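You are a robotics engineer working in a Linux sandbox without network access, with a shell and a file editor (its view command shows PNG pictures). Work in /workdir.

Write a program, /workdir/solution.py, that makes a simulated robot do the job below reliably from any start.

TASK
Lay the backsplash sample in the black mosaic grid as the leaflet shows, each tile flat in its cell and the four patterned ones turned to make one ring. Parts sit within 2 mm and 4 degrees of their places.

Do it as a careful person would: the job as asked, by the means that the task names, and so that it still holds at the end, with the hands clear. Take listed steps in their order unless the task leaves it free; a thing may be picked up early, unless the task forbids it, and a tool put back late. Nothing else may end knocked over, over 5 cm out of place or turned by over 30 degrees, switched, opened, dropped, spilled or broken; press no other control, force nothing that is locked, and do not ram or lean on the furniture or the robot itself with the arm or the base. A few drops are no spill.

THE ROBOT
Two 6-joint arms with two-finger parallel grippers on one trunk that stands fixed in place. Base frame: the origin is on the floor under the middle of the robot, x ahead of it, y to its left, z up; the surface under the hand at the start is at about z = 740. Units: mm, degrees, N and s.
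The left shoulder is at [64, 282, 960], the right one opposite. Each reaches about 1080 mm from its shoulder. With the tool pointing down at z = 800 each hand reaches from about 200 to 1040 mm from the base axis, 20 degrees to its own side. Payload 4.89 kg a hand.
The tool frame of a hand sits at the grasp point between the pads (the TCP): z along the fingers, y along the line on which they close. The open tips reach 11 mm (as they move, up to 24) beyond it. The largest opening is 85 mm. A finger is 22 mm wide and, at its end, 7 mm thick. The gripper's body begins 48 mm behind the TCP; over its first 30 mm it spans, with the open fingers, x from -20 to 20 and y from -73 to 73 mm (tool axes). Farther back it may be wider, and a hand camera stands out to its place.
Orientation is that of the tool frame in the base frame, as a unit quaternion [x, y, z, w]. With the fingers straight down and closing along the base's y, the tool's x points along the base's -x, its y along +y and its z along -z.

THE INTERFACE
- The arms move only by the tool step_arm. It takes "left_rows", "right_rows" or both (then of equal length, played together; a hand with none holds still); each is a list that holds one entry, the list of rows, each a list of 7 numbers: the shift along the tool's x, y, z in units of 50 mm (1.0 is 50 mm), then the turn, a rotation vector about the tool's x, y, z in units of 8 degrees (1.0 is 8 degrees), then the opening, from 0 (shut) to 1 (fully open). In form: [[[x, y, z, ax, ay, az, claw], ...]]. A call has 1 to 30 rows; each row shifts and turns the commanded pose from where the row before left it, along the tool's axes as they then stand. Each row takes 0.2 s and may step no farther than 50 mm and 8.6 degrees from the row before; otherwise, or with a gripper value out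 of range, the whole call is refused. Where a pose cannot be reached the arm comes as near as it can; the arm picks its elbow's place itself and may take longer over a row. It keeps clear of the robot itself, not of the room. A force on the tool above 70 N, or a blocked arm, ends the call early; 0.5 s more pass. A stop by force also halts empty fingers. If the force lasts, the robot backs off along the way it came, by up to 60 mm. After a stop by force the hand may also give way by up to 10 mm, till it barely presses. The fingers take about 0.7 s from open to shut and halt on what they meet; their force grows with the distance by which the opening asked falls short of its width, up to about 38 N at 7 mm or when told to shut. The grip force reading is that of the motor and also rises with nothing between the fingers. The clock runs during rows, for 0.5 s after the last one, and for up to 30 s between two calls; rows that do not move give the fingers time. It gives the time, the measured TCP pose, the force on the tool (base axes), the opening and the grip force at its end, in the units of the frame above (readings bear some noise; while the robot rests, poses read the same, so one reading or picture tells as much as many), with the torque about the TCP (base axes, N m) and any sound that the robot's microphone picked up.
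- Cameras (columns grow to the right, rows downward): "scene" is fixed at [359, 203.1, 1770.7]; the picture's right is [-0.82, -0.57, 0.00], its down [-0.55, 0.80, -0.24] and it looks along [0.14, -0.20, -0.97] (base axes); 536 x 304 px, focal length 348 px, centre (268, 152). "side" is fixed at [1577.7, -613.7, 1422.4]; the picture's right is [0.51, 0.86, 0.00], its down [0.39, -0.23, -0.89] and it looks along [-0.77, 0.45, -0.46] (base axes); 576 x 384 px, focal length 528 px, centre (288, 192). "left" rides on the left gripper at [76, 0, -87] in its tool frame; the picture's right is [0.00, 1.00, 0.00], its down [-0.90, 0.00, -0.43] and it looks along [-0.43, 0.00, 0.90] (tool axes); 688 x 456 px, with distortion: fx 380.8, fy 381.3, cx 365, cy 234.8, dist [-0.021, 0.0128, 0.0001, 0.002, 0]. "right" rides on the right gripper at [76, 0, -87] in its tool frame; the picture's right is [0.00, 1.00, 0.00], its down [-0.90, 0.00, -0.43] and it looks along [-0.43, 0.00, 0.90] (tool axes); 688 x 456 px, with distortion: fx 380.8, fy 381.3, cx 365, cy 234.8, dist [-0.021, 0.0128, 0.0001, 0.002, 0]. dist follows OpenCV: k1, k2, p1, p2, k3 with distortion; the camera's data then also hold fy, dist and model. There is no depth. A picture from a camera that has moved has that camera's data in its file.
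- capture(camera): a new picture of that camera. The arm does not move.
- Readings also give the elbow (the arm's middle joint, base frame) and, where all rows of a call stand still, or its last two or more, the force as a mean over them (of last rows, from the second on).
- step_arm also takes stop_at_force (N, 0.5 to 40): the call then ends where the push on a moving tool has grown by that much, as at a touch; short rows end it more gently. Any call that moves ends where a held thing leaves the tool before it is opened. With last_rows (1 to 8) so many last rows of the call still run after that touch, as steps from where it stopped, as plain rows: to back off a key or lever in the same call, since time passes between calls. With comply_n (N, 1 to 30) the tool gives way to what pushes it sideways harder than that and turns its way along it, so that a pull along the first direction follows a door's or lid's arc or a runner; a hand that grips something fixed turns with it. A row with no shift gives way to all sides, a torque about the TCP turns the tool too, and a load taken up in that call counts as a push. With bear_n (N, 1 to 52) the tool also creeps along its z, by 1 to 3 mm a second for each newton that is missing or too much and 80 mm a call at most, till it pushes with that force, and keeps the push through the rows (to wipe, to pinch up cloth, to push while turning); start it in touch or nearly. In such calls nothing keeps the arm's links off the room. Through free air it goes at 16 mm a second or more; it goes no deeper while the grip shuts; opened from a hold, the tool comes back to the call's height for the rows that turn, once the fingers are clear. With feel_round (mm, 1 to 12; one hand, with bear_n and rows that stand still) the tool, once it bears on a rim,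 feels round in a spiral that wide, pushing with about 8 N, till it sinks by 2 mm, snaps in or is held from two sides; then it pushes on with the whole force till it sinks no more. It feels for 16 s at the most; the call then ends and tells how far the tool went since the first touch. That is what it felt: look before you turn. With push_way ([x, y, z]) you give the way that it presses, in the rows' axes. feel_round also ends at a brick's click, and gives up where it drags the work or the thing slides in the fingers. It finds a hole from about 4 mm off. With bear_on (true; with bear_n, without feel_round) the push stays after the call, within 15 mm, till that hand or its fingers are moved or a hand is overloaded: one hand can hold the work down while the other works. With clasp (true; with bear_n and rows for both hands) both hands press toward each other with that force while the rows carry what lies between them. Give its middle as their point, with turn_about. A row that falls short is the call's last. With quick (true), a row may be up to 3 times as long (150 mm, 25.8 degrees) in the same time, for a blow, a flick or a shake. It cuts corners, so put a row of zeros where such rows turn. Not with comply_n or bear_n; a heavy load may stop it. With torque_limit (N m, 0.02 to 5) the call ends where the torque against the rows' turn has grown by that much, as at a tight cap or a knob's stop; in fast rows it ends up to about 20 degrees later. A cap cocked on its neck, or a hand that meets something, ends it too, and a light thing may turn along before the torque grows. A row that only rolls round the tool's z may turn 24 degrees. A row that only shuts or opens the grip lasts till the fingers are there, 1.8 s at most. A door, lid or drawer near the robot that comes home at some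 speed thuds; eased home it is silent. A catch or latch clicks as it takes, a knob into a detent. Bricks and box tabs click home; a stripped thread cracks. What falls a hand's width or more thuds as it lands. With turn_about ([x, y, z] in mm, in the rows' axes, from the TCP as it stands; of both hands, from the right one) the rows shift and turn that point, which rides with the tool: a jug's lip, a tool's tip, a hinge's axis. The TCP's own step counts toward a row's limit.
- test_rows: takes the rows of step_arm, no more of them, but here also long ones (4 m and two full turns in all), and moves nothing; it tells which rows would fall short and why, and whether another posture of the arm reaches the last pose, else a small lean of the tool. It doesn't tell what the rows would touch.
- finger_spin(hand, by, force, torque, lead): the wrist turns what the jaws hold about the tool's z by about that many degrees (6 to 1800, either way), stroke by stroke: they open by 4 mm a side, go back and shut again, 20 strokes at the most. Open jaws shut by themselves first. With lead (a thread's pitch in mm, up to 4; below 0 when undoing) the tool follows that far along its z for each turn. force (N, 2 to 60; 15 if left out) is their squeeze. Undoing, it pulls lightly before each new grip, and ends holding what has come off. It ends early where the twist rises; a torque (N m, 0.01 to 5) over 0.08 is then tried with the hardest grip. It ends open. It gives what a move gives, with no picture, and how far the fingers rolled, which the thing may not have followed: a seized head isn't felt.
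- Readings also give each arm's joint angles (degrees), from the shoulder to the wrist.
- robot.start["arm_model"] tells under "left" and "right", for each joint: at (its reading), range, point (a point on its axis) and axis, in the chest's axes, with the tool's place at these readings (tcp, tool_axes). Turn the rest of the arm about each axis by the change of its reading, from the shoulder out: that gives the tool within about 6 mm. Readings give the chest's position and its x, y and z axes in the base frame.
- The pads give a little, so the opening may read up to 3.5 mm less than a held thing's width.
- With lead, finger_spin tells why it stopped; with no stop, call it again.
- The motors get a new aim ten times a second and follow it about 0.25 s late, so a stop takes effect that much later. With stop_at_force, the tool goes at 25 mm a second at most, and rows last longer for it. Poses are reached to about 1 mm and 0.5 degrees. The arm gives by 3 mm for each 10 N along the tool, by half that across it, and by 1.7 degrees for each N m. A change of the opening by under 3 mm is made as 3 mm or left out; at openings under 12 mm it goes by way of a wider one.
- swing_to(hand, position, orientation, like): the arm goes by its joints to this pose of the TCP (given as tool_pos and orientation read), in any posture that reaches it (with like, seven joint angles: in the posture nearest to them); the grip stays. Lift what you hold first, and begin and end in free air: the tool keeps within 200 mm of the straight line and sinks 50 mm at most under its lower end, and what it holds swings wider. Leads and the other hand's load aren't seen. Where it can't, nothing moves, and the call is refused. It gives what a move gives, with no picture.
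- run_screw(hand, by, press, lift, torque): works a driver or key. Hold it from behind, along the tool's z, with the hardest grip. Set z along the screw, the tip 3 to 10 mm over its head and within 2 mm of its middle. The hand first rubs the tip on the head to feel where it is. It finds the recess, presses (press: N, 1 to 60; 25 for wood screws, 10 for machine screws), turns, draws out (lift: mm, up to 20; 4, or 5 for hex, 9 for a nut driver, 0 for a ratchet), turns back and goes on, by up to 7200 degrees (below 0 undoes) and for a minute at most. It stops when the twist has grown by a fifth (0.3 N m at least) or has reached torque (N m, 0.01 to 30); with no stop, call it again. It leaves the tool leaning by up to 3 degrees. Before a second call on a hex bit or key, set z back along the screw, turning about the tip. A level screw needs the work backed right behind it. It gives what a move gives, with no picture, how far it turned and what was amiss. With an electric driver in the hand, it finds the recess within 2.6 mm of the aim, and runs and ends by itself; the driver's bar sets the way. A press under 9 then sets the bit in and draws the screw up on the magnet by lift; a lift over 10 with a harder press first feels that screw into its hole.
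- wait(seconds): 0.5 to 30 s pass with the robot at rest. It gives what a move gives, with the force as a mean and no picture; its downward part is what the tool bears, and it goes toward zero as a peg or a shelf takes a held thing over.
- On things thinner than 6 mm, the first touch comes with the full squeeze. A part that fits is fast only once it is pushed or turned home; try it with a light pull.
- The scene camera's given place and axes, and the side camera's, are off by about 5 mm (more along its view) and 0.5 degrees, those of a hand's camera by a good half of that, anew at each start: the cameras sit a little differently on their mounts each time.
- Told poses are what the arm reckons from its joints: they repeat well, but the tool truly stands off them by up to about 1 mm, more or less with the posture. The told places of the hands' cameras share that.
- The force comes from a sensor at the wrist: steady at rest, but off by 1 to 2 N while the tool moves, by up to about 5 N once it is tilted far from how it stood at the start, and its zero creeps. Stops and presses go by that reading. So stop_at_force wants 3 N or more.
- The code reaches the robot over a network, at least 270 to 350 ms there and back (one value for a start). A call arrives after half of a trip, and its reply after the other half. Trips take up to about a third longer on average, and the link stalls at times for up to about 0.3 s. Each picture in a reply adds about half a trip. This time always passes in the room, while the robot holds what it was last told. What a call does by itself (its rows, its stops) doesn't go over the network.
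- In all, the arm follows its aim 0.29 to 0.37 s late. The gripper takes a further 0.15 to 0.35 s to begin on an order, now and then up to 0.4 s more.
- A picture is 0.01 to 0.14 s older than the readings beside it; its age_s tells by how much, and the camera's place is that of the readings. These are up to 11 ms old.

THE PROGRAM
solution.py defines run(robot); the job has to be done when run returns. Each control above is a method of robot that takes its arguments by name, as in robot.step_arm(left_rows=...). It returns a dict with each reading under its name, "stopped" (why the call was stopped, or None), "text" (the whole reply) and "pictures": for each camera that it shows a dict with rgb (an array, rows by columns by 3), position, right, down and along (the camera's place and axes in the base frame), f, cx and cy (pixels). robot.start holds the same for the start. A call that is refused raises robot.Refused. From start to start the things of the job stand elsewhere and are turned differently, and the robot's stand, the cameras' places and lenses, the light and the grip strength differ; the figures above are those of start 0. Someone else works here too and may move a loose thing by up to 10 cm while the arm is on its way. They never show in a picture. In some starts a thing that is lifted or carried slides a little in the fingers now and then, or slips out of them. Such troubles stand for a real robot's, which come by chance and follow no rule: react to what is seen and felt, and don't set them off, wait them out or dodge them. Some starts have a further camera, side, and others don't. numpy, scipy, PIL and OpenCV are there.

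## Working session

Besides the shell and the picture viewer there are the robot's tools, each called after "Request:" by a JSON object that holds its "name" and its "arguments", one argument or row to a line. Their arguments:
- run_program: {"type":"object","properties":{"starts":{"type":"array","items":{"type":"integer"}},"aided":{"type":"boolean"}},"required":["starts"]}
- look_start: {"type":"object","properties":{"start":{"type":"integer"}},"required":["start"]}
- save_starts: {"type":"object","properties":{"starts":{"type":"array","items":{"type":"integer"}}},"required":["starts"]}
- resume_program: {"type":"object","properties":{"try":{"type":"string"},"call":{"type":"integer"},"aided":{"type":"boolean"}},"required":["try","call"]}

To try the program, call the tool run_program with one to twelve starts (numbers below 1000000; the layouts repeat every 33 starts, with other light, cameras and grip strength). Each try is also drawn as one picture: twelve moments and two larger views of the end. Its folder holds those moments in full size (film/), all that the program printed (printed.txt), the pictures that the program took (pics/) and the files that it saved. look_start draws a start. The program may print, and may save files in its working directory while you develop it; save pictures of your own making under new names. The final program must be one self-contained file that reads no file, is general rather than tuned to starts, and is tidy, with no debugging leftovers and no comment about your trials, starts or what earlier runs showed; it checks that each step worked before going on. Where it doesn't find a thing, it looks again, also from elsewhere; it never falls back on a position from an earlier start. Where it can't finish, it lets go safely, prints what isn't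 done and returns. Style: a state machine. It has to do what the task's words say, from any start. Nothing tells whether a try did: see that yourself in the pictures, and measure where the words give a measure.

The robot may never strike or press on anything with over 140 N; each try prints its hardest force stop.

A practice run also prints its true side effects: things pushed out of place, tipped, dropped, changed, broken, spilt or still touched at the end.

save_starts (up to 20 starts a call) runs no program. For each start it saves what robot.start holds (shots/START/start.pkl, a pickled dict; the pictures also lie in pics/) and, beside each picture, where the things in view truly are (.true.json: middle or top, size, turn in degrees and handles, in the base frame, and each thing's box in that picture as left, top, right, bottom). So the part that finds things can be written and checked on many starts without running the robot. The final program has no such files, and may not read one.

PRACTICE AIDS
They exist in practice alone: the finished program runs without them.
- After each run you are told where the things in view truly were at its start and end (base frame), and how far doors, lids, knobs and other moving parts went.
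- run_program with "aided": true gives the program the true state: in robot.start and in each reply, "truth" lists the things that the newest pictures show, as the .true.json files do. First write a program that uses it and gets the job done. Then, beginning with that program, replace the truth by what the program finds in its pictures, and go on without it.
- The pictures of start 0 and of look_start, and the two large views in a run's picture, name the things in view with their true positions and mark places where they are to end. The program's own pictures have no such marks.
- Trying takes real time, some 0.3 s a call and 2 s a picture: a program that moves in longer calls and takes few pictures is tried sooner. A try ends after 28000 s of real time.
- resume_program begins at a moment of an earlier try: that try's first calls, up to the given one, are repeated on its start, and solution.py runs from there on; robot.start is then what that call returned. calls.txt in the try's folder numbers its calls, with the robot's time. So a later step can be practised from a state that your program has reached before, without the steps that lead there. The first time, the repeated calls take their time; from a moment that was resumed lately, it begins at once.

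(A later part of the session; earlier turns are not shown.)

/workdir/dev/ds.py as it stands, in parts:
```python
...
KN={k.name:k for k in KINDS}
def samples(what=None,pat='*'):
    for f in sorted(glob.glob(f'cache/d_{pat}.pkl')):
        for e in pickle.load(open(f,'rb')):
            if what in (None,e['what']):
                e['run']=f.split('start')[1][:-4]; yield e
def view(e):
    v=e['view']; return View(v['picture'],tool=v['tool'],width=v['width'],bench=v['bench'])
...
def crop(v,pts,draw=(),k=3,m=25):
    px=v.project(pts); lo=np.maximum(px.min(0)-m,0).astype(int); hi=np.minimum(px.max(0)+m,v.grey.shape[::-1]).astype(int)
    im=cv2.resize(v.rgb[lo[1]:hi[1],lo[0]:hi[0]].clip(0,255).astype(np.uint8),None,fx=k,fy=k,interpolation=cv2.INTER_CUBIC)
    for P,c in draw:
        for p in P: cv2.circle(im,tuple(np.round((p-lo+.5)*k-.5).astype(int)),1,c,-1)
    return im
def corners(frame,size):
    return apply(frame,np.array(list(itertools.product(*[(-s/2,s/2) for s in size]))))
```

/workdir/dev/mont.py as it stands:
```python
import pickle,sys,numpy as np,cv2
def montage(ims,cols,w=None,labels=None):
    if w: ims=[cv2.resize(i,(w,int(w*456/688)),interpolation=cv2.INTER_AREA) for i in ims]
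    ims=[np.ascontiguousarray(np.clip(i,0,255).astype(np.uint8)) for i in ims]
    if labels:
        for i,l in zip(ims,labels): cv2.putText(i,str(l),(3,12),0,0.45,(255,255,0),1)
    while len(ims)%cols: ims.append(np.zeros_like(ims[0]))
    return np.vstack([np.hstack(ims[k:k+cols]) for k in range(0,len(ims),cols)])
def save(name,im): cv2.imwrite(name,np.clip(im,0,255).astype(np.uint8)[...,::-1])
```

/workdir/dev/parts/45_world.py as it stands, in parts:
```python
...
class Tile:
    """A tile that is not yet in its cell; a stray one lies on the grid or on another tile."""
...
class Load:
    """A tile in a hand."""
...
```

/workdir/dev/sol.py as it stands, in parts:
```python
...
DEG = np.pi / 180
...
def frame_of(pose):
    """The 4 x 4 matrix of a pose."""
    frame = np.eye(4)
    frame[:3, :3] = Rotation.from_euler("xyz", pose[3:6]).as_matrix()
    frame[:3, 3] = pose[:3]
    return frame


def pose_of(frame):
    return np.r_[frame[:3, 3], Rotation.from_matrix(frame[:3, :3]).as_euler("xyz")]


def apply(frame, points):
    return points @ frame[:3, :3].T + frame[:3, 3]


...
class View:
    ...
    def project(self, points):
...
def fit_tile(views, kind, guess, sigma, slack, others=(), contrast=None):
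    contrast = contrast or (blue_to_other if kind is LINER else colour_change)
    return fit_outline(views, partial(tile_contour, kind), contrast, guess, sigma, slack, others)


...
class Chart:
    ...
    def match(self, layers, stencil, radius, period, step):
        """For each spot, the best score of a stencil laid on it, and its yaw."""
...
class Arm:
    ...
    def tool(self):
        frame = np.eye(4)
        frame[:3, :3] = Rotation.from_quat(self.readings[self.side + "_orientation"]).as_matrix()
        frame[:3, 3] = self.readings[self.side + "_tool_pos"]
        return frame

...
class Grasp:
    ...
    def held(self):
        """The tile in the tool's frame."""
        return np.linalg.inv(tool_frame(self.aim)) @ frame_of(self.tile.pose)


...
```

```bash
cd /workdir/dev; cat parts/70_job.py
```

```text
# ------------------------------------------------------------------- the job

STATIONS = ((455, 1245, -14 * DEG), (490, 1280, 25 * DEG))   # x, z and lean for a look at the bench
MOST_STEPS, MOST_TROUBLES, MOST_SURVEYS, MOST_MISFITS = 600, 45, 3, 6
DRAG_FORCE, HOOK_FORCE = 5.0, 18.0      # with which the fingers bear on a tile, and in a cell of the grid
PROUD = 1.7     # a laid tile that feels this much too high is not in its seat
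SURE = 2.5      # a tile's place in more doubt than this wants a closer look


class NoWay(Trouble):
    """An arm can't get to a place; it has not moved."""


class Job:
    """A state machine: each state is a method that gives the next one."""

    def __init__(self, robot):
        self.robot, readings = robot, dict(robot.start)
        self.arms = [Arm(robot, side, readings) for side in ("left", "right")]
        self.arm = self.arms[1]
        self.world = self.planner = self.move = self.load = None
        self.stations, self.close_views, self.surveyed_grid, self.surveys = [], [], None, 0
        self.unsearched = []
        self.misfits = [0] * len(PLAN)  # how often each cell's tile has stood proud
        self.displaced = np.zeros(2)    # by how much the hands have moved the grid

    def run(self):
        state, troubles = self.survey, 0
        for _ in range(MOST_STEPS):
            try:
                state = state()
            except (Trouble, self.robot.Refused) as trouble:
                print(f"{state.__name__}: {trouble}")
                troubles += 1
                state = self.recover if troubles <= MOST_TROUBLES else None
            if state is None:
                break
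        self.finish()

    # -- moving and looking

    def held_on(self, stopped):
        """Checks, after a move, that it ran through and that the load is still there."""
        if self.load and stopped:
            self.arm.grip(0)
        if self.load and self.arm.width < self.load.tile.kind.size[1] - 5:
            raise Trouble(f"the {self.load.tile.kind.name} tile left the hand")
        if stopped:
            raise Trouble(f"the {self.arm.side} arm was stopped: {stopped}")

    def travel(self, goal):
        arm, load = self.arm, self.load and (self.load.tile.kind, self.load.held)
        ways = self.planner.route(arm, goal, arm.width if load else max(arm.width, arm.opening), load)
        way = next((way for way in itertools.islice(ways, 6) if arm.can_follow(way)), None)
        if way is None:
            raise NoWay(f"the {arm.side} arm has no way to {np.round(goal[:3])}")
        arm.parked = False
        self.held_on(arm.move(*way, step=25.0 if load else 45.0))

    def park(self, arm):
        if not arm.parked:
            self.arm = arm
            self.travel(arm.rest)
            arm.parked = True

    def go(self, arm, goal, opening=None):
        """Brings an arm to a goal, with the other one out of its way."""
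        for other in self.arms:
            if other is not arm:
                self.park(other)
        self.arm = arm
        if opening is not None:
            arm.opening = opening
        self.travel(goal)

    def view_of(self, point, distances, other_eye=None):
        """A picture of a place, by the arm at work if it can."""
        arms = [self.arm] if self.load else sorted(self.arms, key=lambda arm: arm is not self.arm)
        for some, arm in itertools.product((distances, np.add(distances, 200)), arms):
            for aim in self.planner.viewpoints(arm, point, some, other_eye)[:3]:
                try:
                    self.go(arm, aim, None if self.load else AJAR)
                except NoWay:
                    continue
                view = arm.look()
                view.blockers += [self.load.solid(view)] if self.load else []
                return view
        raise Trouble(f"no camera gets a view of {np.round(point)}")

    def find_grid_again(self):
        """Finds the grid after it has been moved."""
        for distances in ((260, 320), (400, 480)):
            if self.world.seek_grid(self.view_of(self.world.grid[:3], distances)):
                return
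        raise Trouble("the grid does not show")

    def lose(self, tile, near):
        """Gives a tile up for lost, to be sought near a place first."""
        self.world.tiles = [other for other in self.world.tiles if other is not tile]
        self.unsearched, self.world.examined = self.world.search_spots(near), []

    def review(self, tile):
        """Measures a loose tile from nearby."""
        tile.doubt = min(tile.doubt, SURE)
        if tile not in self.world.notice(self.view_of(tile.pose[:3], (220, 280, 350)), 750):
            self.lose(tile, tile.pose)

    # -- getting to know the bench

    def survey(self):
        """Takes pictures from high up, finds the grid in them and maps what stands round it."""
        self.surveys += 1
        for arm in self.arms:
            if self.planner:
                self.park(arm)
            arm.opening = OPEN
        move_both(self.arms, [at_height(arm.aim, max(arm.aim[2], 1150)) for arm in self.arms])
        self.stations, aside = [], 230 + 40 * (self.surveys - 1)
        for x, z, lean in STATIONS:
            pictures = []
            for back, out in ((0, 0), (0, 80), (70, 0)):
                dx, dz = back * heading(lean + 25 * DEG)
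                move_both(self.arms, [np.array([x - dx, arm.outward * (aside + out), z - dz, lean, 0, 0])
                                      for arm in self.arms])
                pictures.append([arm.look() for arm in self.arms])
            for arm, views in zip(self.arms, zip(*pictures)):
                self.stations.append((arm, views[0], apply(np.linalg.inv(views[0].frame), stereo_points(*views))))
        move_both(self.arms, [arm.rest for arm in self.arms])
        for arm in self.arms:
            arm.parked = True
        views = [view for _, view, _ in self.stations]
        score, grid = max((find_grid(view, AREA_LOW, AREA_HIGH) for view in views), key=lambda found: found[0])
        for arm in self.arms:
            colours = [bench_colour(view, grid) for own, view, _ in self.stations if own is arm]
            arm.bench = next((colour for colour in colours if colour is not None), None)
        if score < (0.45 if self.world else 0.7) or any(arm.bench is None for arm in self.arms):
            print("survey: the grid does not show")
            return self.survey if self.surveys < MOST_SURVEYS else None
        if self.world is None:
            self.world = World(grid)
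            self.planner = Planner(self.world, self.arms)
        self.world.set_grid(grid)
        self.surveyed_grid, self.world.attempts, self.world.examined = self.world.grid, [], []
        self.map_room()
        return self.calibrate

    def map_room(self):
        for arm, view, _ in self.stations:
            view.remount(arm.mount)
            view.bench = arm.bench
        points = trusted_points([apply(view.frame, cloud) for _, view, cloud in self.stations],
                                [view for _, view, _ in self.stations])
        self.world.room = Room(points, self.surveyed_grid, self.world.things()[1:])

    def calibrate(self):
        """Finds how a hand's camera truly sits, by looks at the grid from several sides."""
        arm = next((arm for arm in self.arms if not arm.calibrated), None)
        if arm is None:
            return self.take_stock
        world, fits, yaws = self.world, [], []
        for distance in (280, 200, 300, 220, 260, 240, 320, 210):
            options = self.planner.viewpoints(arm, world.grid[:3], np.array([0, 50, 110]) + distance)
            if not options:
                break
            aim = max(options, key=lambda aim: min([70 * DEG] + [abs(wrap(aim[5] - yaw)) for yaw in yaws]))
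            yaws.append(aim[5])
            try:
                self.go(arm, aim, OPEN)
            except NoWay:
                continue
            before, fit = world.grid, world.seek_grid(arm.look(), loose=8.0)
            if np.linalg.norm(world.grid[:2] - before[:2]) > 14:
                fits, yaws = [], yaws[-1:]
            fits += [fit] if fit else []
            if len(fits) == 4:
                break
        if len(fits) < 3:
            raise Trouble(f"the {arm.side} camera got too few views of the grid")
        mount, grid, miss = solve_mount(fits)
        if miss > 0.7:
            raise Trouble(f"the {arm.side} camera's views of the grid do not agree")
        arm.mount, arm.calibrated = mount, True
        world.set_grid(grid)
        self.close_views += [fit.edges[0].view for fit in fits]
        return self.calibrate

    def take_stock(self):
        """Finds the tiles and the free parts of the bench in the pictures so far."""
        world, views = self.world, [view for _, view, _ in self.stations]
        grid, world.grid, world.tiles = world.grid, self.surveyed_grid, []
        self.map_room()
        for view in views:
            world.notice(view, 1150)
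        self.map_room()
        world.grid = grid
        for view in self.close_views:
            world.notice(view)
        world.room.map_bench(views, [(self.surveyed_grid, GRID_SIZE)] + world.things())
        self.close_views, self.unsearched = [], world.search_spots()
        return self.choose

    # -- deciding and searching

    def choose(self):
        """Picks the next move toward the first of the leaflet's steps that is not done."""
        world = self.world
        if world.filled - world.felt:
            return self.feel_seat
        if not world.empty():
            return self.inspect
        world.hints = [hint for hint in world.hints if hint[0] in world.missing()]
        if world.hints:
            return self.examine
        if world.missing() and self.unsearched:
            return self.search
        kind = PLAN[world.empty()[0]][0]
        self.move = self.planner.next_move(kind)
        if isinstance(self.move, Carry):
            return self.pick
        if self.move:
            return self.drag_tile if isinstance(self.move, Drag) and self.move.tile else self.move_grid
        if any(tile.doubt > SURE for tile in world.tiles):
            return self.look_closer
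        print(f"choose: no way to lay a {kind.name} tile")
        return self.survey if self.surveys < MOST_SURVEYS else None

    def look_closer(self):
        self.review(max(self.world.tiles, key=lambda tile: tile.doubt))
        return self.choose

    def search(self):
        """Looks at the next place where a missing tile may lie."""
        view = self.view_of(np.r_[self.unsearched.pop(0), TABLE_Z + 10], (370, 440))
        self.world.notice(view, 750)
        self.world.gather_hints(view)
        return self.choose

    def examine(self):
        """Follows the next hint, with close looks from two sides."""
        world = self.world
        kind, near = world.hints.pop(0)
        world.examined.append((kind, near))
        point = np.r_[near, GRID_Z + 10]
        first = self.view_of(point, (190, 250))
        if world.see_grid(first) is None and gap_to(near, world.grid, GRID_SIZE) < 0:
            self.find_grid_again()
        second = self.view_of(point, (190, 250), first.eye)
        world.see_grid(second, fixed=True)
        world.account_for(kind, near, [first, second])
        return self.choose

    # -- carrying a tile

    def confirm(self, tile, view):
        """Tells whether a tile still lies where it is to be taken, and looks for it if not."""
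        if tile.stray:
            self.world.see_grid(view)
            if self.world.see_stray(view, tile):
                return True
        elif tile in self.world.notice(view):
            return True
        if tile in self.world.tiles and not tile.stray:
            self.review(tile)
        else:
            self.lose(tile, tile.pose)
        return False

    def pick(self):
        """Measures a tile from just above it, grips it and lifts it."""
        grasp = self.move.grasp
        arm, tile, quarter = grasp.arm, grasp.tile, grasp.key[1]
        self.world.note(grasp.key, tile.pose)
        for _ in range(3):
            self.go(arm, moved(grasp.aim, z=HOVER), AJAR)
            grasp = self.confirm(tile, arm.look()) and self.planner.regrasp(grasp)
            if not grasp:
                return self.choose
            if arm.miss(grasp.aim) < 25:
                break
        arm.opening = grasp.opening
        arm.move(moved(grasp.aim, z=30), step=20.0)
        arm.settle(moved(grasp.aim, z=16), 1.0)
        short = arm.feel_down(grasp.aim[2])
        if short > 1.8 or arm.miss(grasp.aim) > 3:
            raise Trouble(f"the fingers stay {short:.1f} mm short of their grasp")
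        arm.grip(0)
        if not -2.5 < arm.width - tile.kind.size[1] < 4.5 or arm.aim[2] > grasp.aim[2] + short + 3:
            raise Trouble(f"the fingers get no hold on the {tile.kind.name} tile")
        self.world.tiles.remove(tile)
        self.load = Load(tile, quarter, gripped(arm.tool, tile.pose, quarter))
        self.held_on(arm.move(at_height(arm.aim, max(arm.aim[2] + 15, CARRY_Z)), step=12.0))
        return self.put_back if self.on_edge() else self.carry

    def on_edge(self):
        """Whether the load is a liner that has been taken by two of its rounded edges."""
        return self.load.tile.kind is LINER and self.arm.width > LINER.size[1] + 2

    def seat(self):
        """The aim that puts the load where it is to go; None if the arm can't bring it there."""
        arm, load, move = self.arm, self.load, self.move
        if move.cell is not None:
            seat = self.planner.best_seat(arm, load.tile.kind, load.held, move.cell, arm.aim[5], -6)
            move.target = seat and seat[1]
        return None if move.target is None else arm.unwound(aim_of(move.target @ np.linalg.inv(load.held)))

    def carry(self):
        """Brings the load over its place, and there measures both."""
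        arm, load, world = self.arm, self.load, self.world
        for _ in range(5):
            aim = self.seat()
            if aim is None:
                break
            self.go(arm, at_height(aim, CARRY_Z))
            view = arm.look()
            if not load.measure(view):
                raise Trouble(f"the {load.tile.kind.name} tile does not show between the fingers")
            view.blockers.append(load.solid(view))
            if self.move.cell is None:
                world.notice(view)
                if not self.planner.is_free(load.tile.kind, pose_of(self.move.target)):
                    break
            elif world.see_grid(view) is None:
                self.find_grid_again()
                continue
            aim = self.seat()
            if aim is not None and arm.miss(aim) < 8:
                return self.lay
        raise Trouble(f"the {load.tile.kind.name} tile can't be brought to its place")

    def lay(self):
        """Lowers the load as far as the fingers can go, and lets go of it."""
        arm, tile, move, world = self.arm, self.load.tile, self.move, self.world
        aim = self.seat()
        lowest = max(aim[2], self.planner.lowest(aim, tile.kind.size[1]) + 1.0)
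        arm.settle(at_height(aim, max(lowest + 5, aim[2] + 13)), 0.7)
        self.held_on(None)
        short = arm.feel_down(lowest)
        self.held_on(None)
        if short > 2.5 and move.cell is not None:
            raise Trouble(f"the {tile.kind.name} tile stays {short:.1f} mm short of its place")
        self.let_go()
        if move.cell is None:
            world.tiles.append(Tile(tile.kind, lying(tile.kind, move.target[:2, 3], pose_of(move.target)[5]), 3.0))
            return self.choose
        world.filled.add(move.cell)
        return self.check

    def let_go(self):
        """Opens the fingers and draws them up; a liner that would stay on its edge is tipped over first."""
        arm, on_edge, self.load = self.arm, self.on_edge(), None
        arm.grip(arm.width + 9)
        if on_edge:
            arm.move(moved(arm.aim, *(11 * heading(arm.aim[5] + 90 * DEG))), step=12.0)
        arm.rise(14)
        arm.opening = AJAR
        arm.rise(HOVER - 14)

    def check(self):
        """Looks whether the tile just laid sits in its cell."""
        view, cell = self.arm.look(), self.move.cell
        if self.world.see_grid(view) and self.world.sits(view, cell):
            return self.choose
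        return self.question([cell])

    def feel_seat(self):
        """Puts a fingertip on a laid tile, which stands proud if it rides on a rib."""
        world = self.world
        cell = min(world.filled - world.felt)
        world.felt.add(cell)
        tap = self.planner.tap(cell)
        if tap is None:
            return self.choose
        arm, aim = tap
        height = self.touch(arm, aim) - arm.early
        arm.rise(PRESS_HOVER)
        if abs(height) < PROUD:
            arm.early += height / 2
            return self.choose
        self.misfits[cell] += 1
        if self.misfits[cell] >= MOST_MISFITS:
            return self.choose
        world.proud = {cell}
        return self.question([cell])

    def question(self, cells):
        """Takes these cells for empty till a closer look tells more."""
        world = self.world
        world.filled -= set(cells)
        world.felt -= set(cells)
        world.hints = [(PLAN[cell][0], world.cell(cell)[:2, 3]) for cell in cells]
        self.unsearched = world.search_spots(world.grid)
        return self.examine

    def put_back(self):
        """Brings a load that gives trouble back to the bench."""
        arm, load = self.arm, self.load
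        target = self.planner.resting_place(arm, load.tile, load.held, self.arms)
        target = frame_of(load.tile.pose) if target is None else target
        self.go(arm, at_height(aim_of(target @ np.linalg.inv(load.held)), CARRY_Z))
        return self.set_down

    def set_down(self):
        """Lowers the load on whatever lies below it, and lets go."""
        arm, load = self.arm, self.load
        arm.feel_down(self.planner.lowest(arm.aim, arm.width) + 1.0)
        self.lose(load.tile, arm.aim)
        self.let_go()
        return self.choose

    # -- sliding things

    def touch(self, arm, aim):
        """Brings the shut fingers down on something; tells how far above the aim they meet it."""
        self.go(arm, moved(aim, z=PRESS_HOVER), 0.0)
        arm.grip(0)
        arm.settle(moved(aim, z=12), 1.5)
        return arm.feel_down(aim[2] - 9) - 9

    def slide(self, move, force):
        """Presses the shut fingers on something and draws it along; tells how far they went."""
        arm, aim = move.arm, move.aim
        off = self.touch(arm, aim)
        if not -7 < off < 4.5:
            raise Trouble(f"the fingers meet nothing within {off:.1f} mm of the expected height")
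        start, press = arm.aim, {"bear_n": force, "push_way": list(map(float, -UP @ arm.tool[:3, :3]))}
        stopped = arm.play(arm.still(3), **press)
        for _ in range(8):
            rest = start[:2] + move.shift - arm.aim[:2]
            if stopped or rest @ unit(move.shift) < 3:
                break
            stopped = arm.play(arm.rows([moved(arm.aim, *rest)], 5.0)[:MOST_ROWS], **press)
        went = arm.aim[:2] - start[:2]
        arm.move(moved(arm.aim, *(-2 * unit(went)), 6), at_height(arm.aim, aim[2] + PRESS_HOVER), step=15.0)
        return went

    def push(self, move):
        """Sets the open fingers down beside the grid and pushes it along; tells how far it went."""
        arm, way = move.arm, unit(move.shift)
        self.go(arm, moved(move.aim, z=HOVER), OPEN)
        arm.settle(moved(move.aim, z=30), 1.5)
        if arm.feel_down(move.aim[2]) > 2.5:
            raise Trouble("the fingers don't get down beside the grid")
        for _ in range(3):
            if not arm.move(moved(move.aim, *move.shift), step=5.0, stop_at_force=35.0):
                break
        clear = moved(arm.aim, *(-SHOVE_GAP * way))
        arm.move(clear, moved(clear, z=HOVER), step=15.0)
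        return clear[:2] - move.aim[:2]

    def drag_tile(self):
        """Slides a tile to where it can be taken, or a stray one into its cell."""
        tile, world = self.move.tile, self.world
        if tile.doubt > SURE:
            self.review(tile)
            return self.choose
        world.note(self.move.key, tile.pose)
        went = self.slide(self.move, DRAG_FORCE)
        if tile.stray:
            self.lose(tile, tile.pose)
            world.hints.insert(0, (tile.kind, tile.pose[:2] + went / 2))
            return self.examine
        tile.pose, tile.doubt = shifted(tile.pose, went), 10.0
        view = self.view_of(shifted(tile.pose, -went / 2)[:3], (260, 330))
        if tile not in world.notice(view, 750):
            self.lose(tile, tile.pose)
        return self.choose

    def move_grid(self):
        """Pulls or pushes the grid, after a look at it and at its way."""
        move, world = self.move, self.world
        planned = world.grid
        world.note(move.key, planned)
        view = self.view_of(shifted(planned, move.shift / 2)[:3], (330, 400))
        if world.see_grid(view, 2.0) is None:
            self.find_grid_again()
        world.notice(view)
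        before = world.grid
        off = before[:2] + turned(move.aim[:2] - planned[:2], before[5] - planned[5]) - move.aim[:2]
        if np.linalg.norm(off) > 6 or self.planner.lane(move)[1]:
            return self.choose
        move.aim = moved(move.aim, *off)
        world.grid = shifted(before, self.push(move) if isinstance(move, Shove) else self.slide(move, HOOK_FORCE))
        try:
            self.find_grid_again()
        finally:
            self.displaced += world.grid[:2] - before[:2]
        return self.choose

    # -- ending

    def inspect(self):
        """Looks the whole sample over once more."""
        world, unseen, amiss = self.world, self.world.filled - self.world.vouched, []
        world.tiles = []
        for _ in range(3):
            if unseen:
                view = self.view_of(np.mean([world.cell(cell)[:3, 3] for cell in unseen], 0), (330, 400))
                if world.see_grid(view, 2.0) is None:
                    self.find_grid_again()
                    continue
                verdicts = {cell: world.sits(view, cell) for cell in unseen}
                amiss += [cell for cell in unseen if verdicts[cell] is False]
                unseen = {cell for cell in unseen if verdicts[cell] is None}
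        return self.question([*amiss, *unseen]) if amiss or unseen else self.return_grid

    def return_grid(self):
        """Pushes the grid back by as much as the hands have moved it."""
        self.move = self.planner.way_back(-self.displaced)
        return self.move_grid if self.move else None

    def recover(self):
        """Gets the hand up and clear after a step that went wrong."""
        arm = self.arm
        if self.planner is None:
            return None
        if self.load and arm.width < self.load.tile.kind.size[1] - 5:
            self.lose(self.load.tile, arm.aim)
            self.load = None
        if self.load is None and arm.opening == 0 and arm.width > 4:
            arm.grip(arm.width + 9)
        if arm.aim[2] < CARRY_Z - 3:
            arm.move(at_height(arm.aim, CARRY_Z), step=12.0)
        if self.load is None:
            return self.choose if all(arm.calibrated for arm in self.arms) else self.calibrate
        self.load.troubles += 1
        return (self.carry, self.carry, self.put_back, self.put_back, self.set_down)[min(self.load.troubles, 5) - 1]

    def finish(self):
        """Lets go of any load, takes the hands away and tells how the job stands."""
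        steps = [self.set_down] * bool(self.load) + [partial(self.park, arm) for arm in self.arms if self.planner]
        for step in steps:
            try:
                step()
            except (Trouble, self.robot.Refused) as trouble:
                print(f"finish: {trouble}")
        laid = self.world.filled if self.world else set()
        amiss = [kind.name for cell, (kind, *_) in enumerate(PLAN) if cell not in laid or self.misfits[cell] >= MOST_MISFITS]
        if amiss:
            print("Not done: tiles that don't lie flat in their cells:", ", ".join(amiss))
        else:
            print("Done: all tiles are laid.")
        if np.linalg.norm(self.displaced) > 40:
            print(f"Not done: the grid stands {np.linalg.norm(self.displaced):.0f} mm from its place.")


def run(robot):
    Job(robot).run()
```

```bash
cd /workdir/dev; cat wrap.py build.sh mk.sh ev.sh lg.sh; ls ../runs | tail -30; du -sh ../runs; df -h /workdir | tail -1
```

```text
# ======================= dev wrapper (not part of the final program) =======================
import pickle, time, traceback, functools
LOG = []
def log(*a):
    LOG.append(' '.join(str(x) for x in a))
def r1(x, n=1):
    return np.round(np.asarray(x, float), n).tolist()
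def p6(p):
    return r1(np.r_[p[:3], np.asarray(p[3:6]) / DEG])
class Rec:
    def __init__(self, robot):
        self._r, self.start, self.Refused, self.calls, self.truth, self.t = robot, robot.start, robot.Refused, [], robot.start.get('truth'), 0
        self.hardest = 0
    def __getattr__(self, name):
        def call(**k):
            reply = getattr(self._r, name)(**k)
            keep = {a: b for a, b in reply.items() if a != 'pictures'}
            keep['pictures'] = {c: {**p, 'rgb': None} for c, p in reply.get('pictures', {}).items()}
            self.calls.append((name, k, keep))
            if name == 'capture' and 'truth' in reply: self.truth = reply['truth']
            self.t = reply.get('t', self.t)
            if name == 'step_arm':
                side = 'left' if 'left_rows' in k else 'right'
                if reply['stopped'] or 'short' in reply['text'] or 'sound' in reply['text'].lower():
                    extra = [l for l in reply['text'].split('\n') if 'short' in l or 'sound' in l.lower()]
                    log(f'   #{len(self.calls)} stop:', reply['stopped'], extra, r1(reply[side + '_tool_pos']), 'F', reply[side + '_ft_force'], 'w', reply[side + '_gripper_width'])
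            if name == 'test_rows' and 'short' in reply['text']: log(f'   #{len(self.calls)} test:', reply['text'][:170])
            if name == 'capture': log(f'   #{len(self.calls)} pic', k['camera'])
            return reply
        return call
REC = None
def true_of(name, xy):
    c = [t for t in REC.truth or [] if name in t['name']]
    if not c: return None
    t = min(c, key=lambda t: np.linalg.norm(np.array(t['centre'][:2]) - xy[:2]))
    return t
def err(name, pose, period):
    t = true_of(name, pose)
    if t is None: return ''
    return f"err {r1(pose[:3] - t['centre'])} {wrap(pose[5] / DEG - t['yaw'], period):.1f} tilt {t['tilt']}"
def spy(cls, name, after):
    f = getattr(cls, name)
    @functools.wraps(f)
    def g(self, *a, **k):
        out = f(self, *a, **k)
        try: after(self, out, *a, **k)
        except Exception: log('spy failed', name, traceback.format_exc()[-300:])
        return out
    setattr(cls, name, g)
def state_spy(name):
    f = getattr(Job, name)
    @functools.wraps(f)
    def g(self):
        m = self.move; d = ''
        if name == 'pick': d = f'{m.grasp.tile.kind.name}{' STRAY' * m.grasp.tile.stray} {p6(m.grasp.tile.pose)} {m.grasp.key} open {m.grasp.opening} cost {m.grasp.cost:.0f} -> cell {m.cell} margin {self.planner.margin}'
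        if name in ('drag_tile', 'move_grid'): d = f'{type(m).__name__} {getattr(m, "tile", None) and (m.tile.kind.name, p6(m.tile.pose), m.tile.stray)} {tuple(x if isinstance(x, str) else round(float(x)) for x in m.key)} {p6(m.aim)} shift {r1(m.shift)} margin {self.planner.margin}'
        if name == 'examine': d = str([(k.name, r1(x, 0)) for k, x in self.world.hints])
        if name == 'search': d = str(r1(self.unsearched[0], 0)) + str([k.name for k in self.world.missing()])
        if name != 'choose': log(f'#{len(REC.calls)} t={REC.t:.0f} cpu={time.process_time() - T0:.0f}', name.upper(), d)
        try: return f(self)
        except Trouble as e:
            log('  TROUBLE', e); raise
    setattr(Job, name, g)
for _n in 'survey calibrate take_stock choose look_closer search examine pick carry lay check feel_seat put_back set_down drag_tile move_grid inspect return_grid recover finish'.split(): state_spy(_n)
def _grid(w, fit, view, *a, **k):
    log('   grid', fit and f'{p6(fit.pose)} n {fit.support} share {fit.share:.2f} {err("grid", fit.pose, 180)}')
spy(World, 'see_grid', _grid)
_misfit, LASTMIS = misfit, [None]
def misfit(*a):
    LASTMIS[0] = _misfit(*a); return LASTMIS[0]
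def _sits(w, ok, view, cell):
    t = true_of(PLAN[cell][0].name, w.cell(cell)[:3, 3]); c = pose_of(w.cell(cell))
    if ok is not True or len(w.filled) < 16 or LASTMIS[0] > 1.5:
        log(f'   sits {cell} {ok} mis {LASTMIS[0] and round(LASTMIS[0], 1)}', t and f"true off {r1(np.array(t['centre']) - c[:3])} {wrap(t['yaw'] - c[5] / DEG, 360 / PLAN[cell][0].turns):.0f} tilt {t['tilt']}")
    LASTMIS[0] = None
spy(World, 'sits', _sits)
spy(World, 'find_stray', lambda w, t, views, kind, near: log('   stray', t and f'{p6(t.pose)} {err(kind.name, t.pose, 360 / kind.turns)}'))
spy(World, 'see_stray', lambda w, ok, view, t: log('   see_stray', ok, f'{p6(t.pose)} {err(t.kind.name, t.pose, 360 / t.kind.turns)}'))
def _notice(w, shown, view, *a, **k):
    e = [(np.linalg.norm(t.pose[:2] - (true_of(t.kind.name, t.pose) or {'centre': t.pose})['centre'][:2]), t) for t in shown]
    log(f'   notice {len(shown)} known', [len(w.loose(k)) for k in KINDS], 'errs', [(t.kind.name[0], round(d, 1)) for d, t in e if d > 1.5])
spy(World, 'notice', _notice)
def _measure(l, ok, view):
    sq = frame_of([0, 0, 0, 0, 0, l.quarter * 90 * DEG])
    log('   held', ok, p6(pose_of(np.linalg.inv(frame_of([0, 0, 0, 0, np.pi, 0])) @ l.held @ sq)), err(l.tile.kind.name, pose_of(view.tool @ l.held), 360 / l.tile.kind.turns))
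spy(Load, 'measure', _measure)
spy(Arm, 'feel_down', lambda a, out, z: log(f'   feel {out:.1f} at {p6(a.aim)} F {r1(a.force)}'))
spy(Arm, 'settle', lambda a, out, aim, tol: log(f'   settled #{len(REC.calls)} off {p6(a.aim - a.unwound(aim))}'))
spy(Planner, 'regrasp', lambda p, g, old: log('   regrasp', g and f'{p6(g.aim)} open {g.opening} cost {g.cost:.0f}', err(old.tile.kind.name, old.tile.pose, 360 / old.tile.kind.turns)))
_solve = solve_mount
def solve_mount(fits):
    out = _solve(fits); log('   mount', r1(np.r_[out[0][:3], out[0][3:] / DEG], 2), 'grid', p6(out[1]), f'miss {out[2]:.2f}', err('grid', out[1], 180)); return out
_touch = Job.touch
def touch(self, arm, aim):
    out = _touch(self, arm, aim)
    if __import__('sys')._getframe(1).f_code.co_name == 'feel_seat':
        w = self.world; cell = min(range(16), key=lambda n: np.linalg.norm(w.cell(n)[:2, 3] - aim[:2])); c = w.cell(cell)[:3, 3]; t = true_of(PLAN[cell][0].name, c); f0 = arm.force[2]; more = []
        if FAULTS.get('bear'):
            arm.play(arm.still(5), bear_n=5.0); more += [arm.aim[2] - aim[2], arm.force[2]]
            arm.play(arm.still(5), bear_n=5.0); more += [arm.aim[2] - aim[2], arm.force[2]]
        log(f'   TAP {cell} {arm.side} h {out:.2f} F {f0:.1f} more', r1(more, 2), 'at', r1([*aim[:2], aim[5] / DEG], 0), 'lean', r1(arm.aim[3:5] / DEG), t and f"true off {r1(np.array(t['centre']) - c, 0)} tilt {t['tilt']}")
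    return out
Job.touch = touch
T0 = 0
FAULTS = {}
RNG = None
_travel, _let_go = Job.travel, Job.let_go
def travel(self, goal):
    if self.load and not hasattr(self.load, 'diced'):
        self.load.diced = True
        if RNG.random() < FAULTS.get('drop', 0):
            arm = self.arm; start, end = arm.aim, arm.unwound(goal); share = RNG.uniform(0.45, 1.0)
            _travel(self, start + share * (end - start))
            log(f'  FAULT drop at {p6(arm.aim)}'); arm.grip(arm.width + 12); arm.opening = 0.0
            self.held_on('injected')
    _travel(self, goal)
def let_go(self):
    if self.move.cell is not None and self.load.troubles == 0 and not self.load.tile.stray and RNG.random() < FAULTS.get('miss', 0):
        arm = self.arm; off = RNG.uniform(3, 9) * heading(RNG.uniform(0, 7)); turn = RNG.choice([0, 0, RNG.uniform(-14, 14)])
        log(f'  FAULT miss by {r1(off)} {turn:.0f}')
        arm.move(moved(arm.aim, z=12), arm.aim + [*off, 12, 0, 0, turn * DEG], step=10.0)
    _let_go(self)
Job.travel, Job.let_go = travel, let_go
def run(robot):
    global REC, T0, JOB, RNG
    RNG = np.random.default_rng(int(abs(sum(robot.start['left_tool_pos'])) * 10) + FAULTS.get('seed', 0))
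    T0 = time.process_time(); REC = Rec(robot); JOB = Job(REC)
    try: JOB.run()
    except Exception:
        log(traceback.format_exc()); print(traceback.format_exc()[-600:])
    finally:
        print(f'calls {len(REC.calls)} pics {sum(c[0] == "capture" for c in REC.calls)} t {REC.t:.0f} cpu {time.process_time() - T0:.0f}')
        if getattr(robot, 'replaying', None) is not True:
            open('log.txt', 'w').write('\n'.join(LOG) + '\n')
            pickle.dump(({**robot.start, 'pictures': {c: {**p, 'rgb': None} for c, p in robot.start['pictures'].items()}}, REC.calls), open('calls.pkl', 'wb'))
#!/bin/bash
cd /workdir/dev; cat parts/[0-9]*.py > sol.py
#!/bin/bash
# dev build: solution.py = program + logging wrapper; $1 = python dict of faults
cd /workdir/dev; ./build.sh; cat sol.py wrap.py > soldev.py; [ -n "$1" ] && echo "FAULTS.update($1)" >> soldev.py; python3 -c "import soldev" && cp soldev.py ../solution.py
#!/bin/bash
# ev.sh start|dir : notable events of a run
./lg.sh $1 0 9999 400 | awk '/FAULT|TROUBLE|EXAMINE|SEARCH|stray|STRAY|SURVEY|MOVE_GRID|DRAG_TILE|sits .* False|PUT_BACK|SET_DOWN|LOOK_CL|cell None|Traceback|Error|stop: [^TN]|held False|grid None/' | grep -v "^#0 " | sed 's/ 0.0 0.0//; s/ open.*-> / -> /' | cut -c1-${2:-150}
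#!/bin/bash
# lg.sh start from to : log lines between call numbers, compacted
d=$(ls -d /workdir/runs/*_start$1 | tail -1); [ -d "$1" ] && d=$1
awk -v a=${2:-0} -v b=${3:-99999} '/^#[0-9]/{n=substr($1,2)+0} n>=a&&n<=b' $d/log.txt | grep -v " pic " | sed 's/np.float64//g; s/the force on the tool changed by as much as was asked; the commanded pose now lies on the row.s line, as far along as the tool got/TOUCH/; s/, 0.0, 0.0,/,/g; s/, / /g; s/ margin 6.0//; s/ tilt 0$//; s/ cpu=[0-9]*//' | cut -c1-${4:-170}
017_start84
017_start85
017_start86
018_start109
018_start111
018_start88
018_start89
018_start90
018_start91
018_start92
018_start93
019_start109
019_start89
019_start92
020_start125
020_start26
020_start59
020_start92
021_start109
022_start109
023_start100
023_start102
023_start116
023_start121
023_start128
023_start129
023_start130
023_start131
023_start142
023_start158
2.7G	../runs
/dev/vda        252G  5.9G   76G   8% /
```

```bash
cd /workdir/dev; cat ds.py | head -60; cat dumpall.py | head -50; ls cache | head -80; ./ev.sh 128 170 | head -40
```

```text
import pickle,glob,numpy as np,cv2
import sol as S
from sol import *
from mont import *
KN={k.name:k for k in KINDS}
def samples(what=None,pat='*'):
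    for f in sorted(glob.glob(f'cache/d_{pat}.pkl')):
        for e in pickle.load(open(f,'rb')):
            if what in (None,e['what']):
                e['run']=f.split('start')[1][:-4]; yield e
def view(e):
    v=e['view']; return View(v['picture'],tool=v['tool'],width=v['width'],bench=v['bench'])
def world(e):
    w=World(e['grid']); w.filled=set(e['filled']); w.tiles=[Tile(KN[n],p,1) for n,p in e['tiles']]; return w
def truth(e,name,xyz,most=15):
    c=[t for t in e['truth'] or [] if name in t['name']]
    t=min(c,key=lambda t:np.linalg.norm(np.array(t['centre'])-xyz),default=None)
    return t if t and np.linalg.norm(np.array(t['centre'])-xyz)<most else None
def crop(v,pts,draw=(),k=3,m=25):
    px=v.project(pts); lo=np.maximum(px.min(0)-m,0).astype(int); hi=np.minimum(px.max(0)+m,v.grey.shape[::-1]).astype(int)
    im=cv2.resize(v.rgb[lo[1]:hi[1],lo[0]:hi[0]].clip(0,255).astype(np.uint8),None,fx=k,fy=k,interpolation=cv2.INTER_CUBIC)
    for P,c in draw:
        for p in P: cv2.circle(im,tuple(np.round((p-lo+.5)*k-.5).astype(int)),1,c,-1)
    return im
def corners(frame,size):
    return apply(frame,np.array(list(itertools.product(*[(-s/2,s/2) for s in size]))))
# dumpall.py module rundir : samples of held / sits measurements from a replay
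import sys, copy, pickle, importlib, numpy as np
from replay import Replay, rdir
S=importlib.import_module(sys.argv[1]); d=sys.argv[2]; OUT=[]; C={}
def vs(v):
    if id(v) not in C: C[id(v)]=(v,v.rgb.astype(np.uint8))
    return dict(picture=dict(rgb=C[id(v)][1],f=v.focal[0],fy=v.focal[1],cx=v.centre[0]+.5,cy=v.centre[1]+.5,dist=v.dist,position=v.frame[:3,3].copy(),right=v.frame[:3,0].copy(),down=v.frame[:3,1].copy(),along=v.frame[:3,2].copy()),tool=v.tool,width=S.JOB.arm.width,bench=v.bench,id=id(v))
def ws():
    w=S.JOB.world
    return dict(grid=w.grid.copy(),filled=set(w.filled),tiles=[(t.kind.name,t.pose.copy()) for t in w.tiles],truth=S.REC.truth,call=len(S.REC.calls))
m=S.Load.measure
def measure(l,view):
    e=dict(what='held',kind=l.tile.kind.name,quarter=l.quarter,held=l.held.copy(),view=vs(view),cell=S.JOB.move.cell,**ws()); ok=m(l,view); e['out']=l.held.copy(); OUT.append(e); return ok
S.Load.measure=measure
sl=S.World.sits
def sits(w,view,cell):
    e=dict(what='sits',cell=cell,view=vs(view),by=sys._getframe(1).f_code.co_name+sys._getframe(2).f_code.co_name,**ws()); e['out']=sl(w,view,cell); OUT.append(e); return e['out']
S.World.sits=sits
S.run(Replay(d)); pickle.dump(OUT,open('cache/d_'+d.split('/')[-1]+'.pkl','wb')); print(d,len(OUT))
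d_015_start2.pkl
d_015_start21.pkl
d_015_start28.pkl
d_015_start3.pkl
d_015_start30.pkl
d_015_start4.pkl
d_015_start6.pkl
d_015_start8.pkl
d_016_start21.pkl
d_016_start6.pkl
d_016_start9.pkl
d_017_start71.pkl
d_017_start73.pkl
d_017_start77.pkl
d_017_start79.pkl
d_017_start80.pkl
d_017_start81.pkl
d_017_start82.pkl
d_017_start84.pkl
d_017_start85.pkl
d_017_start86.pkl
n_015_start2.pkl
n_015_start28.pkl
n_015_start3.pkl
n_015_start30.pkl
n_015_start4.pkl
n_015_start8.pkl
n_016_start21.pkl
n_016_start6.pkl
n_016_start9.pkl
st33.pkl
st35.pkl
st40.pkl
st41.pkl
st44.pkl
st46.pkl
st49.pkl
st50.pkl
st53.pkl
st54.pkl
st60.pkl
st61.pkl
t13.pkl
v3.pkl
v30.pkl
v4.pkl
v6.pkl
w33.pkl
w35.pkl
w40.pkl
w41.pkl
w44.pkl
w46.pkl
w49.pkl
w50.pkl
w53.pkl
w54.pkl
w60.pkl
w61.pkl
#46 t=91 PICK patterned [628.3 47.4 745.0 -154.5] ('left' 0 0) -> cell None
#66 t=151 PICK green [626.8 -83.5 745.0 85.9] ('left' 0 0) -> cell None
#82 t=183 MOVE_GRID Drag None ('left' 'hook' 4 -90) [728.3 -33.3 778.7 93.3] shift [-68.9 -3.9]
   #90 stop: stopped in row 6 (left hand): TOUCH [] [729.8 -33.3 779.4] F [-0.2 0.0 0.6] w 0.0
   #119 stop: stopped in row 6 (left hand): TOUCH [] [730.8 -60.5 789.4] F [-0.1 0.1 0.7] w 0.0
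   #135 stop: stopped in row 5 (right hand): TOUCH [] [725.7 -6.7 782.0] F [-0.2 0.2 1.1] w 48.1
   #144 stop: stopped in row 6 (right hand): TOUCH [] [726.5 -7.2 789.9] F [-0.5 0.2 0.5] w 0.0
   #159 stop: stopped in row 4 (right hand): TOUCH [] [779.5 -55.2 785.8] F [-0.2 0.1 0.7] w 48.1
  TROUBLE the patterned tile stays 4.1 mm short of its place
   #166 stop: stopped in row 4 (right hand): TOUCH [] [779.7 -55.3 785.6] F [-0.3 0.2 0.9] w 48.1
  TROUBLE the patterned tile stays 3.9 mm short of its place
   #172 stop: stopped in row 4 (right hand): TOUCH [] [779.4 -55.2 785.5] F [-0.4 0.4 0.7] w 48.1
  TROUBLE the patterned tile stays 3.7 mm short of its place
#173 t=329 PUT_BACK 
#175 t=333 SET_DOWN 
   #176 stop: stopped in row 13 (right hand): TOUCH [] [760.8 -198.7 769.8] F [0.1 0.5 0.8] w 47.6
#179 t=342 SEARCH [761.0 -199.0]['patterned']
   #206 stop: stopped in row 5 (right hand): TOUCH [] [777.9 -4.0 790.0] F [-0.2 0.2 1.9] w 0.0
   #230 stop: stopped in row 5 (right hand): TOUCH [] [780.8 -55.8 790.2] F [-0.6 -0.7 2.3] w 0.0
   #253 stop: stopped in row 5 (right hand): TOUCH [] [831.2 -26.4 790.2] F [0.0 -0.3 1.0] w 0.0
   #265 stop: stopped in row 6 (right hand): the held thing left the tool; the commanded pose is now the measured one [] [774.5 -124.3 812.1] F [-0.3 0.0 0.9] w 6.9
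  TROUBLE the long white tile left the hand
#266 t=483 SEARCH [775.0 -124.0]['long white']
#269 t=486 EXAMINE [('long white' [820.0 -172.0]) ('long white' [588.0 -288.0]) ('long white' [860.0 215.0]) ('long white' [848.0 145.0])]
   stray [818.9 -170.5 752.7 -12.3 -3.5 168.7] err [-0.1 0.5 -0.3] -0.3 tilt 13
#275 t=496 DRAG_TILE Drag ('long white' [818.9 -170.5 752.7 -12.3 -3.5 168.7] True) ('right' 0 0 0) [818.9 -170.5 781.5 18.2] shift [-0.0 -14.0]
   #280 stop: stopped in row 5 (right hand): TOUCH [] [819.1 -170.6 784.2] F [-0.2 0.0 0.6] w 0.0
#283 t=511 EXAMINE [('long white' [819.0 -177.0])]
   #313 stop: stopped in row 6 (left hand): TOUCH [] [749.9 45.7 789.4] F [-0.8 -0.4 0.0] w 0.0
   #336 stop: stopped in row 6 (left hand): TOUCH [] [758.6 -109.9 789.5] F [-1.0 -0.3 0.8] w 0.0
#337 t=600 DRAG_TILE Drag ('long white' [819.0 -177.3 745.0 172.4] False) ('right' 0 0 0) [819.0 -177.3 773.7 17.7] shift [-3.5 -19.7]
   #344 stop: stopped in row 5 (right hand): TOUCH [] [819.1 -177.1 774.4] F [-0.5 -0.1 1.6] w 0.0
   #360 stop: stopped in row 9 (right hand): the held thing left the tool; the commanded pose is now the measured one [] [681.6 -41.5 812.6] F [-0.1 -0.7 0.3] w 34.7
  TROUBLE the long white tile left the hand
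#361 t=647 SEARCH [682.0 -41.0]['long white']
#364 t=650 EXAMINE [('long white' [700.0 -72.0])]
   stray [701.1 -74.3 769.0 -11.9 2.7 106.5] err [0.1 0.7 0.0] -0.5 tilt 13
#370 t=660 DRAG_TILE Drag ('long white' [701.1 -74.3 769.0 -11.9 2.7 106.5] True) ('left' 0 0 0) [701.1 -74.3 797.8 0.0 -0.0 -37.6] shift [14.0 0.0]
   #377 stop: stopped in row 5 (left hand): TOUCH [] [701.5 -74.8 799.3] F [-0.9 -0.5 1.7] w 0.0
#380 t=682 EXAMINE [('long white' [708.0 -75.0])]
```

```bash
cd /workdir/dev; ./lg.sh 128 145 174 200; for d in ../runs/023_* ../runs/018_*; do grep -h "   held True" $d/log.txt; done | python3 -c "
import sys,re,numpy as np
R=[]
for l in sys.stdin:
    m=re.match(r'\s*held True \[(.*?)\] err \[(.*?)\] (\S+) tilt (\S+)',l)
    if m:
        p=eval(m[1]); e=eval(m[2])
        if np.linalg.norm(e)<12: R.append([*p,*e,float(m[3]),float(m[4])])
R=np.array(R); print(len(R))
pit=np.abs(R[:,4]); 
for lo,hi in ((0,.5),(.5,1),(1,1.5),(1.5,2),(2,3),(3,5),(5,10),(10,50)):
    k=(pit>=lo)&(pit<hi); print(lo,hi,k.sum(),'true tilt',np.unique(R[k,10],return_counts=True),'zerr',np.round(np.percentile(R[k,8],[5,50,95]),1) if k.any() else '')
"
```

```text
#145 t=286 PICK patterned [762.9 -196.3 745.0 -95.5] ('right' 3 0) open 60.0 cost 0 -> cell 2
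   notice 1 known [2 4 4 4] errs []
   regrasp [763.6 -197.2 764.2 174.5] open 60.0 cost 0 err [0.6 0.8 0.0] 0.5
   settled #151 off [0.1 0.1 -0.6 0.0 -0.0 -0.2]
   feel -0.1 at [764.1 -197.2 764.1 0.0 -0.0 174.3] F [-0.4 0.4 0.7]
#154 t=305 CARRY 
   held True [-2.1 1.1 -19.7 -0.1 2.4 -0.1] err [0.9 -0.2 2.1] -0.6
   grid [753.3 -31.7 749.9 0.0 -0.1 93.4] n 446 share 0.96 err [0.3 0.3 -0.1] 0.4
#157 t=308 LAY 
   settled #158 off [0.1 0.3 -0.0 -0.0]
   #159 stop: stopped in row 4 (right hand): TOUCH [] [779.5 -55.2 785.8] F [-0.2 0.1 0.7] w 48.1
   feel 4.1 at [779.5 -55.2 785.8 -2.4 -0.2 183.6] F [-0.2 0.1 0.7]
  TROUBLE the patterned tile stays 4.1 mm short of its place
#159 t=312 RECOVER 
#160 t=313 CARRY 
   held True [-2.3 1.1 -19.4 -0.1 2.8 -0.2] err [1.4 -0.2 2.2] -0.6 tilt 2
   grid [753.3 -31.5 750.1 0.0 -0.1 93.4] n 475 share 0.95 err [0.3 0.5 0.1] 0.4
#163 t=315 LAY 
   settled #165 off [0.1 -0.2 0.3 0.2 -0.2 0.1]
   #166 stop: stopped in row 4 (right hand): TOUCH [] [779.7 -55.3 785.6] F [-0.3 0.2 0.9] w 48.1
   feel 3.9 at [779.7 -55.3 785.6 -2.6 -0.5 183.7] F [-0.3 0.2 0.9]
  TROUBLE the patterned tile stays 3.9 mm short of its place
#166 t=320 RECOVER 
#167 t=322 CARRY 
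   held True [-2.4 1.2 -19.2 -0.2 3.0 -0.2] err [1.3 0.6 1.8] -0.5 tilt 3
   grid [753.1 -31.6 750.0 0.0 -0.1 93.4] n 472 share 0.95 err [0.1 0.4 -0.0] 0.4
#170 t=324 LAY 
   settled #171 off [0.3 -0.2 1.2 0.0 0.1 0.1]
   #172 stop: stopped in row 4 (right hand): TOUCH [] [779.4 -55.2 785.5] F [-0.4 0.4 0.7] w 48.1
   feel 3.7 at [779.4 -55.2 785.5 -3.0 -0.2 183.8] F [-0.4 0.4 0.7]
  TROUBLE the patterned tile stays 3.7 mm short of its place
#172 t=327 RECOVER 
#173 t=329 PUT_BACK 
299
0 0.5 195 true tilt (array([  0.,   1.,  90., 180.]), array([163,  30,   1,   1])) zerr [-0.9 -0.3  0.4]
0.5 1 70 true tilt (array([ 0.,  1.,  6., 90.]), array([52, 15,  1,  2])) zerr [-1.1 -0.1  0.6]
1 1.5 17 true tilt (array([ 0.,  1., 67., 91.]), array([12,  2,  1,  2])) zerr [-0.9 -0.2  1.4]
1.5 2 5 true tilt (array([0.]), array([5])) zerr [-1.5 -0.5 -0.1]
2 3 6 true tilt (array([ 0.,  1.,  2., 45.]), array([2, 1, 1, 2])) zerr [-1.1 -0.2  2.2]
3 5 4 true tilt (array([0., 3., 4.]), array([1, 1, 2])) zerr [-1.  -0.2  1.6]
5 10 1 true tilt (array([1.]), array([1])) zerr [-1. -1. -1.]
10 50 1 true tilt (array([0.]), array([1])) zerr [-1.8 -1.8 -1.8]
```

```bash
cd /workdir/dev; cat replay.py | head -50; (time python3 dumpall.py soldev023 ../runs/023_start128 2>&1 | tail -3) & (python3 dumpall.py soldev023 ../runs/023_start121 2>&1 | tail -3); wait
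```

```text
import pickle,sys,glob,cv2,numpy as np
class End(Exception): pass
def pics(d): return sorted([f for f in glob.glob(d+'/pics/*.png') if not f.split('/')[-1].startswith('000_')],key=lambda f:int(f.split('/')[-1].split('_')[0]))
class Replay:
    replaying=True
    class Refused(Exception): pass
    def __init__(self,d,upto=None):
        self.start,self.calls=pickle.load(open(d+'/calls.pkl','rb')); self.k=0; self.files=iter(pics(d)); self.upto=upto or len(self.calls)
    def __getattr__(self,name):
        def call(**k):
            if self.k>=self.upto: raise End(f'end at {self.k}')
            n,a,r=self.calls[self.k]
            if n!=name: raise End(f'diverged at {self.k}: {name} vs {n}')
            self.k+=1
            return {**r,'pictures':{c:{**p,'rgb':cv2.imread(next(self.files))[...,::-1].copy()} for c,p in r['pictures'].items()}}
        return call
def rdir(x): return x if '/' in x else sorted(glob.glob(f'/workdir/runs/*_start{x}'))[-1]
def replay(x,upto=None):
    import soldev; soldev.LOG.clear(); soldev.run(Replay(rdir(x),upto)); return soldev.JOB
if __name__=='__main__':
    import soldev
    replay(sys.argv[1],int(sys.argv[2]) if len(sys.argv)>2 else None); open('/workdir/dev/replay.txt','w').write('\n'.join(soldev.LOG))
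Done: all tiles are laid.
calls 628 pics 98 t 1090 cpu 91
../runs/023_start128 72
Done: all tiles are laid.
calls 787 pics 153 t 1417 cpu 170
../runs/023_start121 91
real	1m33.008s
user	1m31.255s
sys	0m0.539s
```

```bash
cd /workdir/dev; cat > t28.py <<'E'
from ds import *
ims=[]
for e in samples('held','023_start128'):
    if 150<e['call']<175:
        v=view(e); k=KN[e['kind']]; l=Load(Tile(k,np.zeros(6),1),e['quarter'],e['held'].copy())
        sq=frame_of([0,0,0,0,0,e['quarter']*90*DEG])
        guess=v.tool@l.held@sq
        for sig in ([5,1,1,.4*DEG,3*DEG,.6*DEG],[5,.5,.5,.3*DEG,.7*DEG,.6*DEG]):
            f=fit_tile([v],k,guess,sig,2.5)
            h=np.linalg.inv(v.tool)@f.frame
            print(e['call'],np.round(pose_of(np.linalg.inv(frame_of([0,0,0,0,np.pi,0]))@h)/[1,1,1,DEG,DEG,DEG],1),round(f.share,2),f.support,np.round(f.spread/[1,1,1,DEG,DEG,DEG],2))
            if e['call']<160:
                E=f.edges[0]
                ims.append(crop(v,corners(f.frame,k.size),[(E.found,(255,0,0)),(v.project(apply(f.frame,E.points)),(0,255,0))],k=3))
        print(' prior',np.round(pose_of(np.linalg.inv(frame_of([0,0,0,0,np.pi,0]))@l.held@sq)/[1,1,1,DEG,DEG,DEG],1))
H=max(i.shape[0] for i in ims)
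cv2.imwrite('o.png',np.hstack([np.pad(i,((0,H-i.shape[0]),(0,4),(0,0))) for i in ims])[...,::-1])
E
./build.sh; python3 t28.py
```

```text
157 [ -2.2  -0.3 -19.5   0.1   2.8   0.1] 0.85 40 [0.33 0.2  0.54 0.36 0.61 0.32]
157 [ -1.8  -0.  -20.1   0.    1.5   0.1] 0.83 39 [0.25 0.19 0.39 0.28 0.46 0.29]
 prior [  0.5   0.  -19.3   0.    0.    0. ]
163 [ -2.3   1.1 -19.4  -0.1   2.8  -0.2] 0.9 43 [0.41 0.18 0.61 0.35 0.7  0.3 ]
163 [ -2.1   1.1 -19.7  -0.1   2.5  -0.2] 0.85 41 [0.27 0.16 0.39 0.27 0.45 0.28]
 prior [ -2.1   1.1 -19.7  -0.1   2.4  -0.1]
170 [ -2.4   1.2 -19.2  -0.2   3.   -0.2] 0.9 43 [0.36 0.15 0.52 0.34 0.61 0.29]
170 [ -2.3   1.1 -19.3  -0.2   2.8  -0.2] 0.9 43 [0.25 0.14 0.36 0.27 0.42 0.28]
 prior [ -2.3   1.1 -19.4  -0.1   2.8  -0.2]
```

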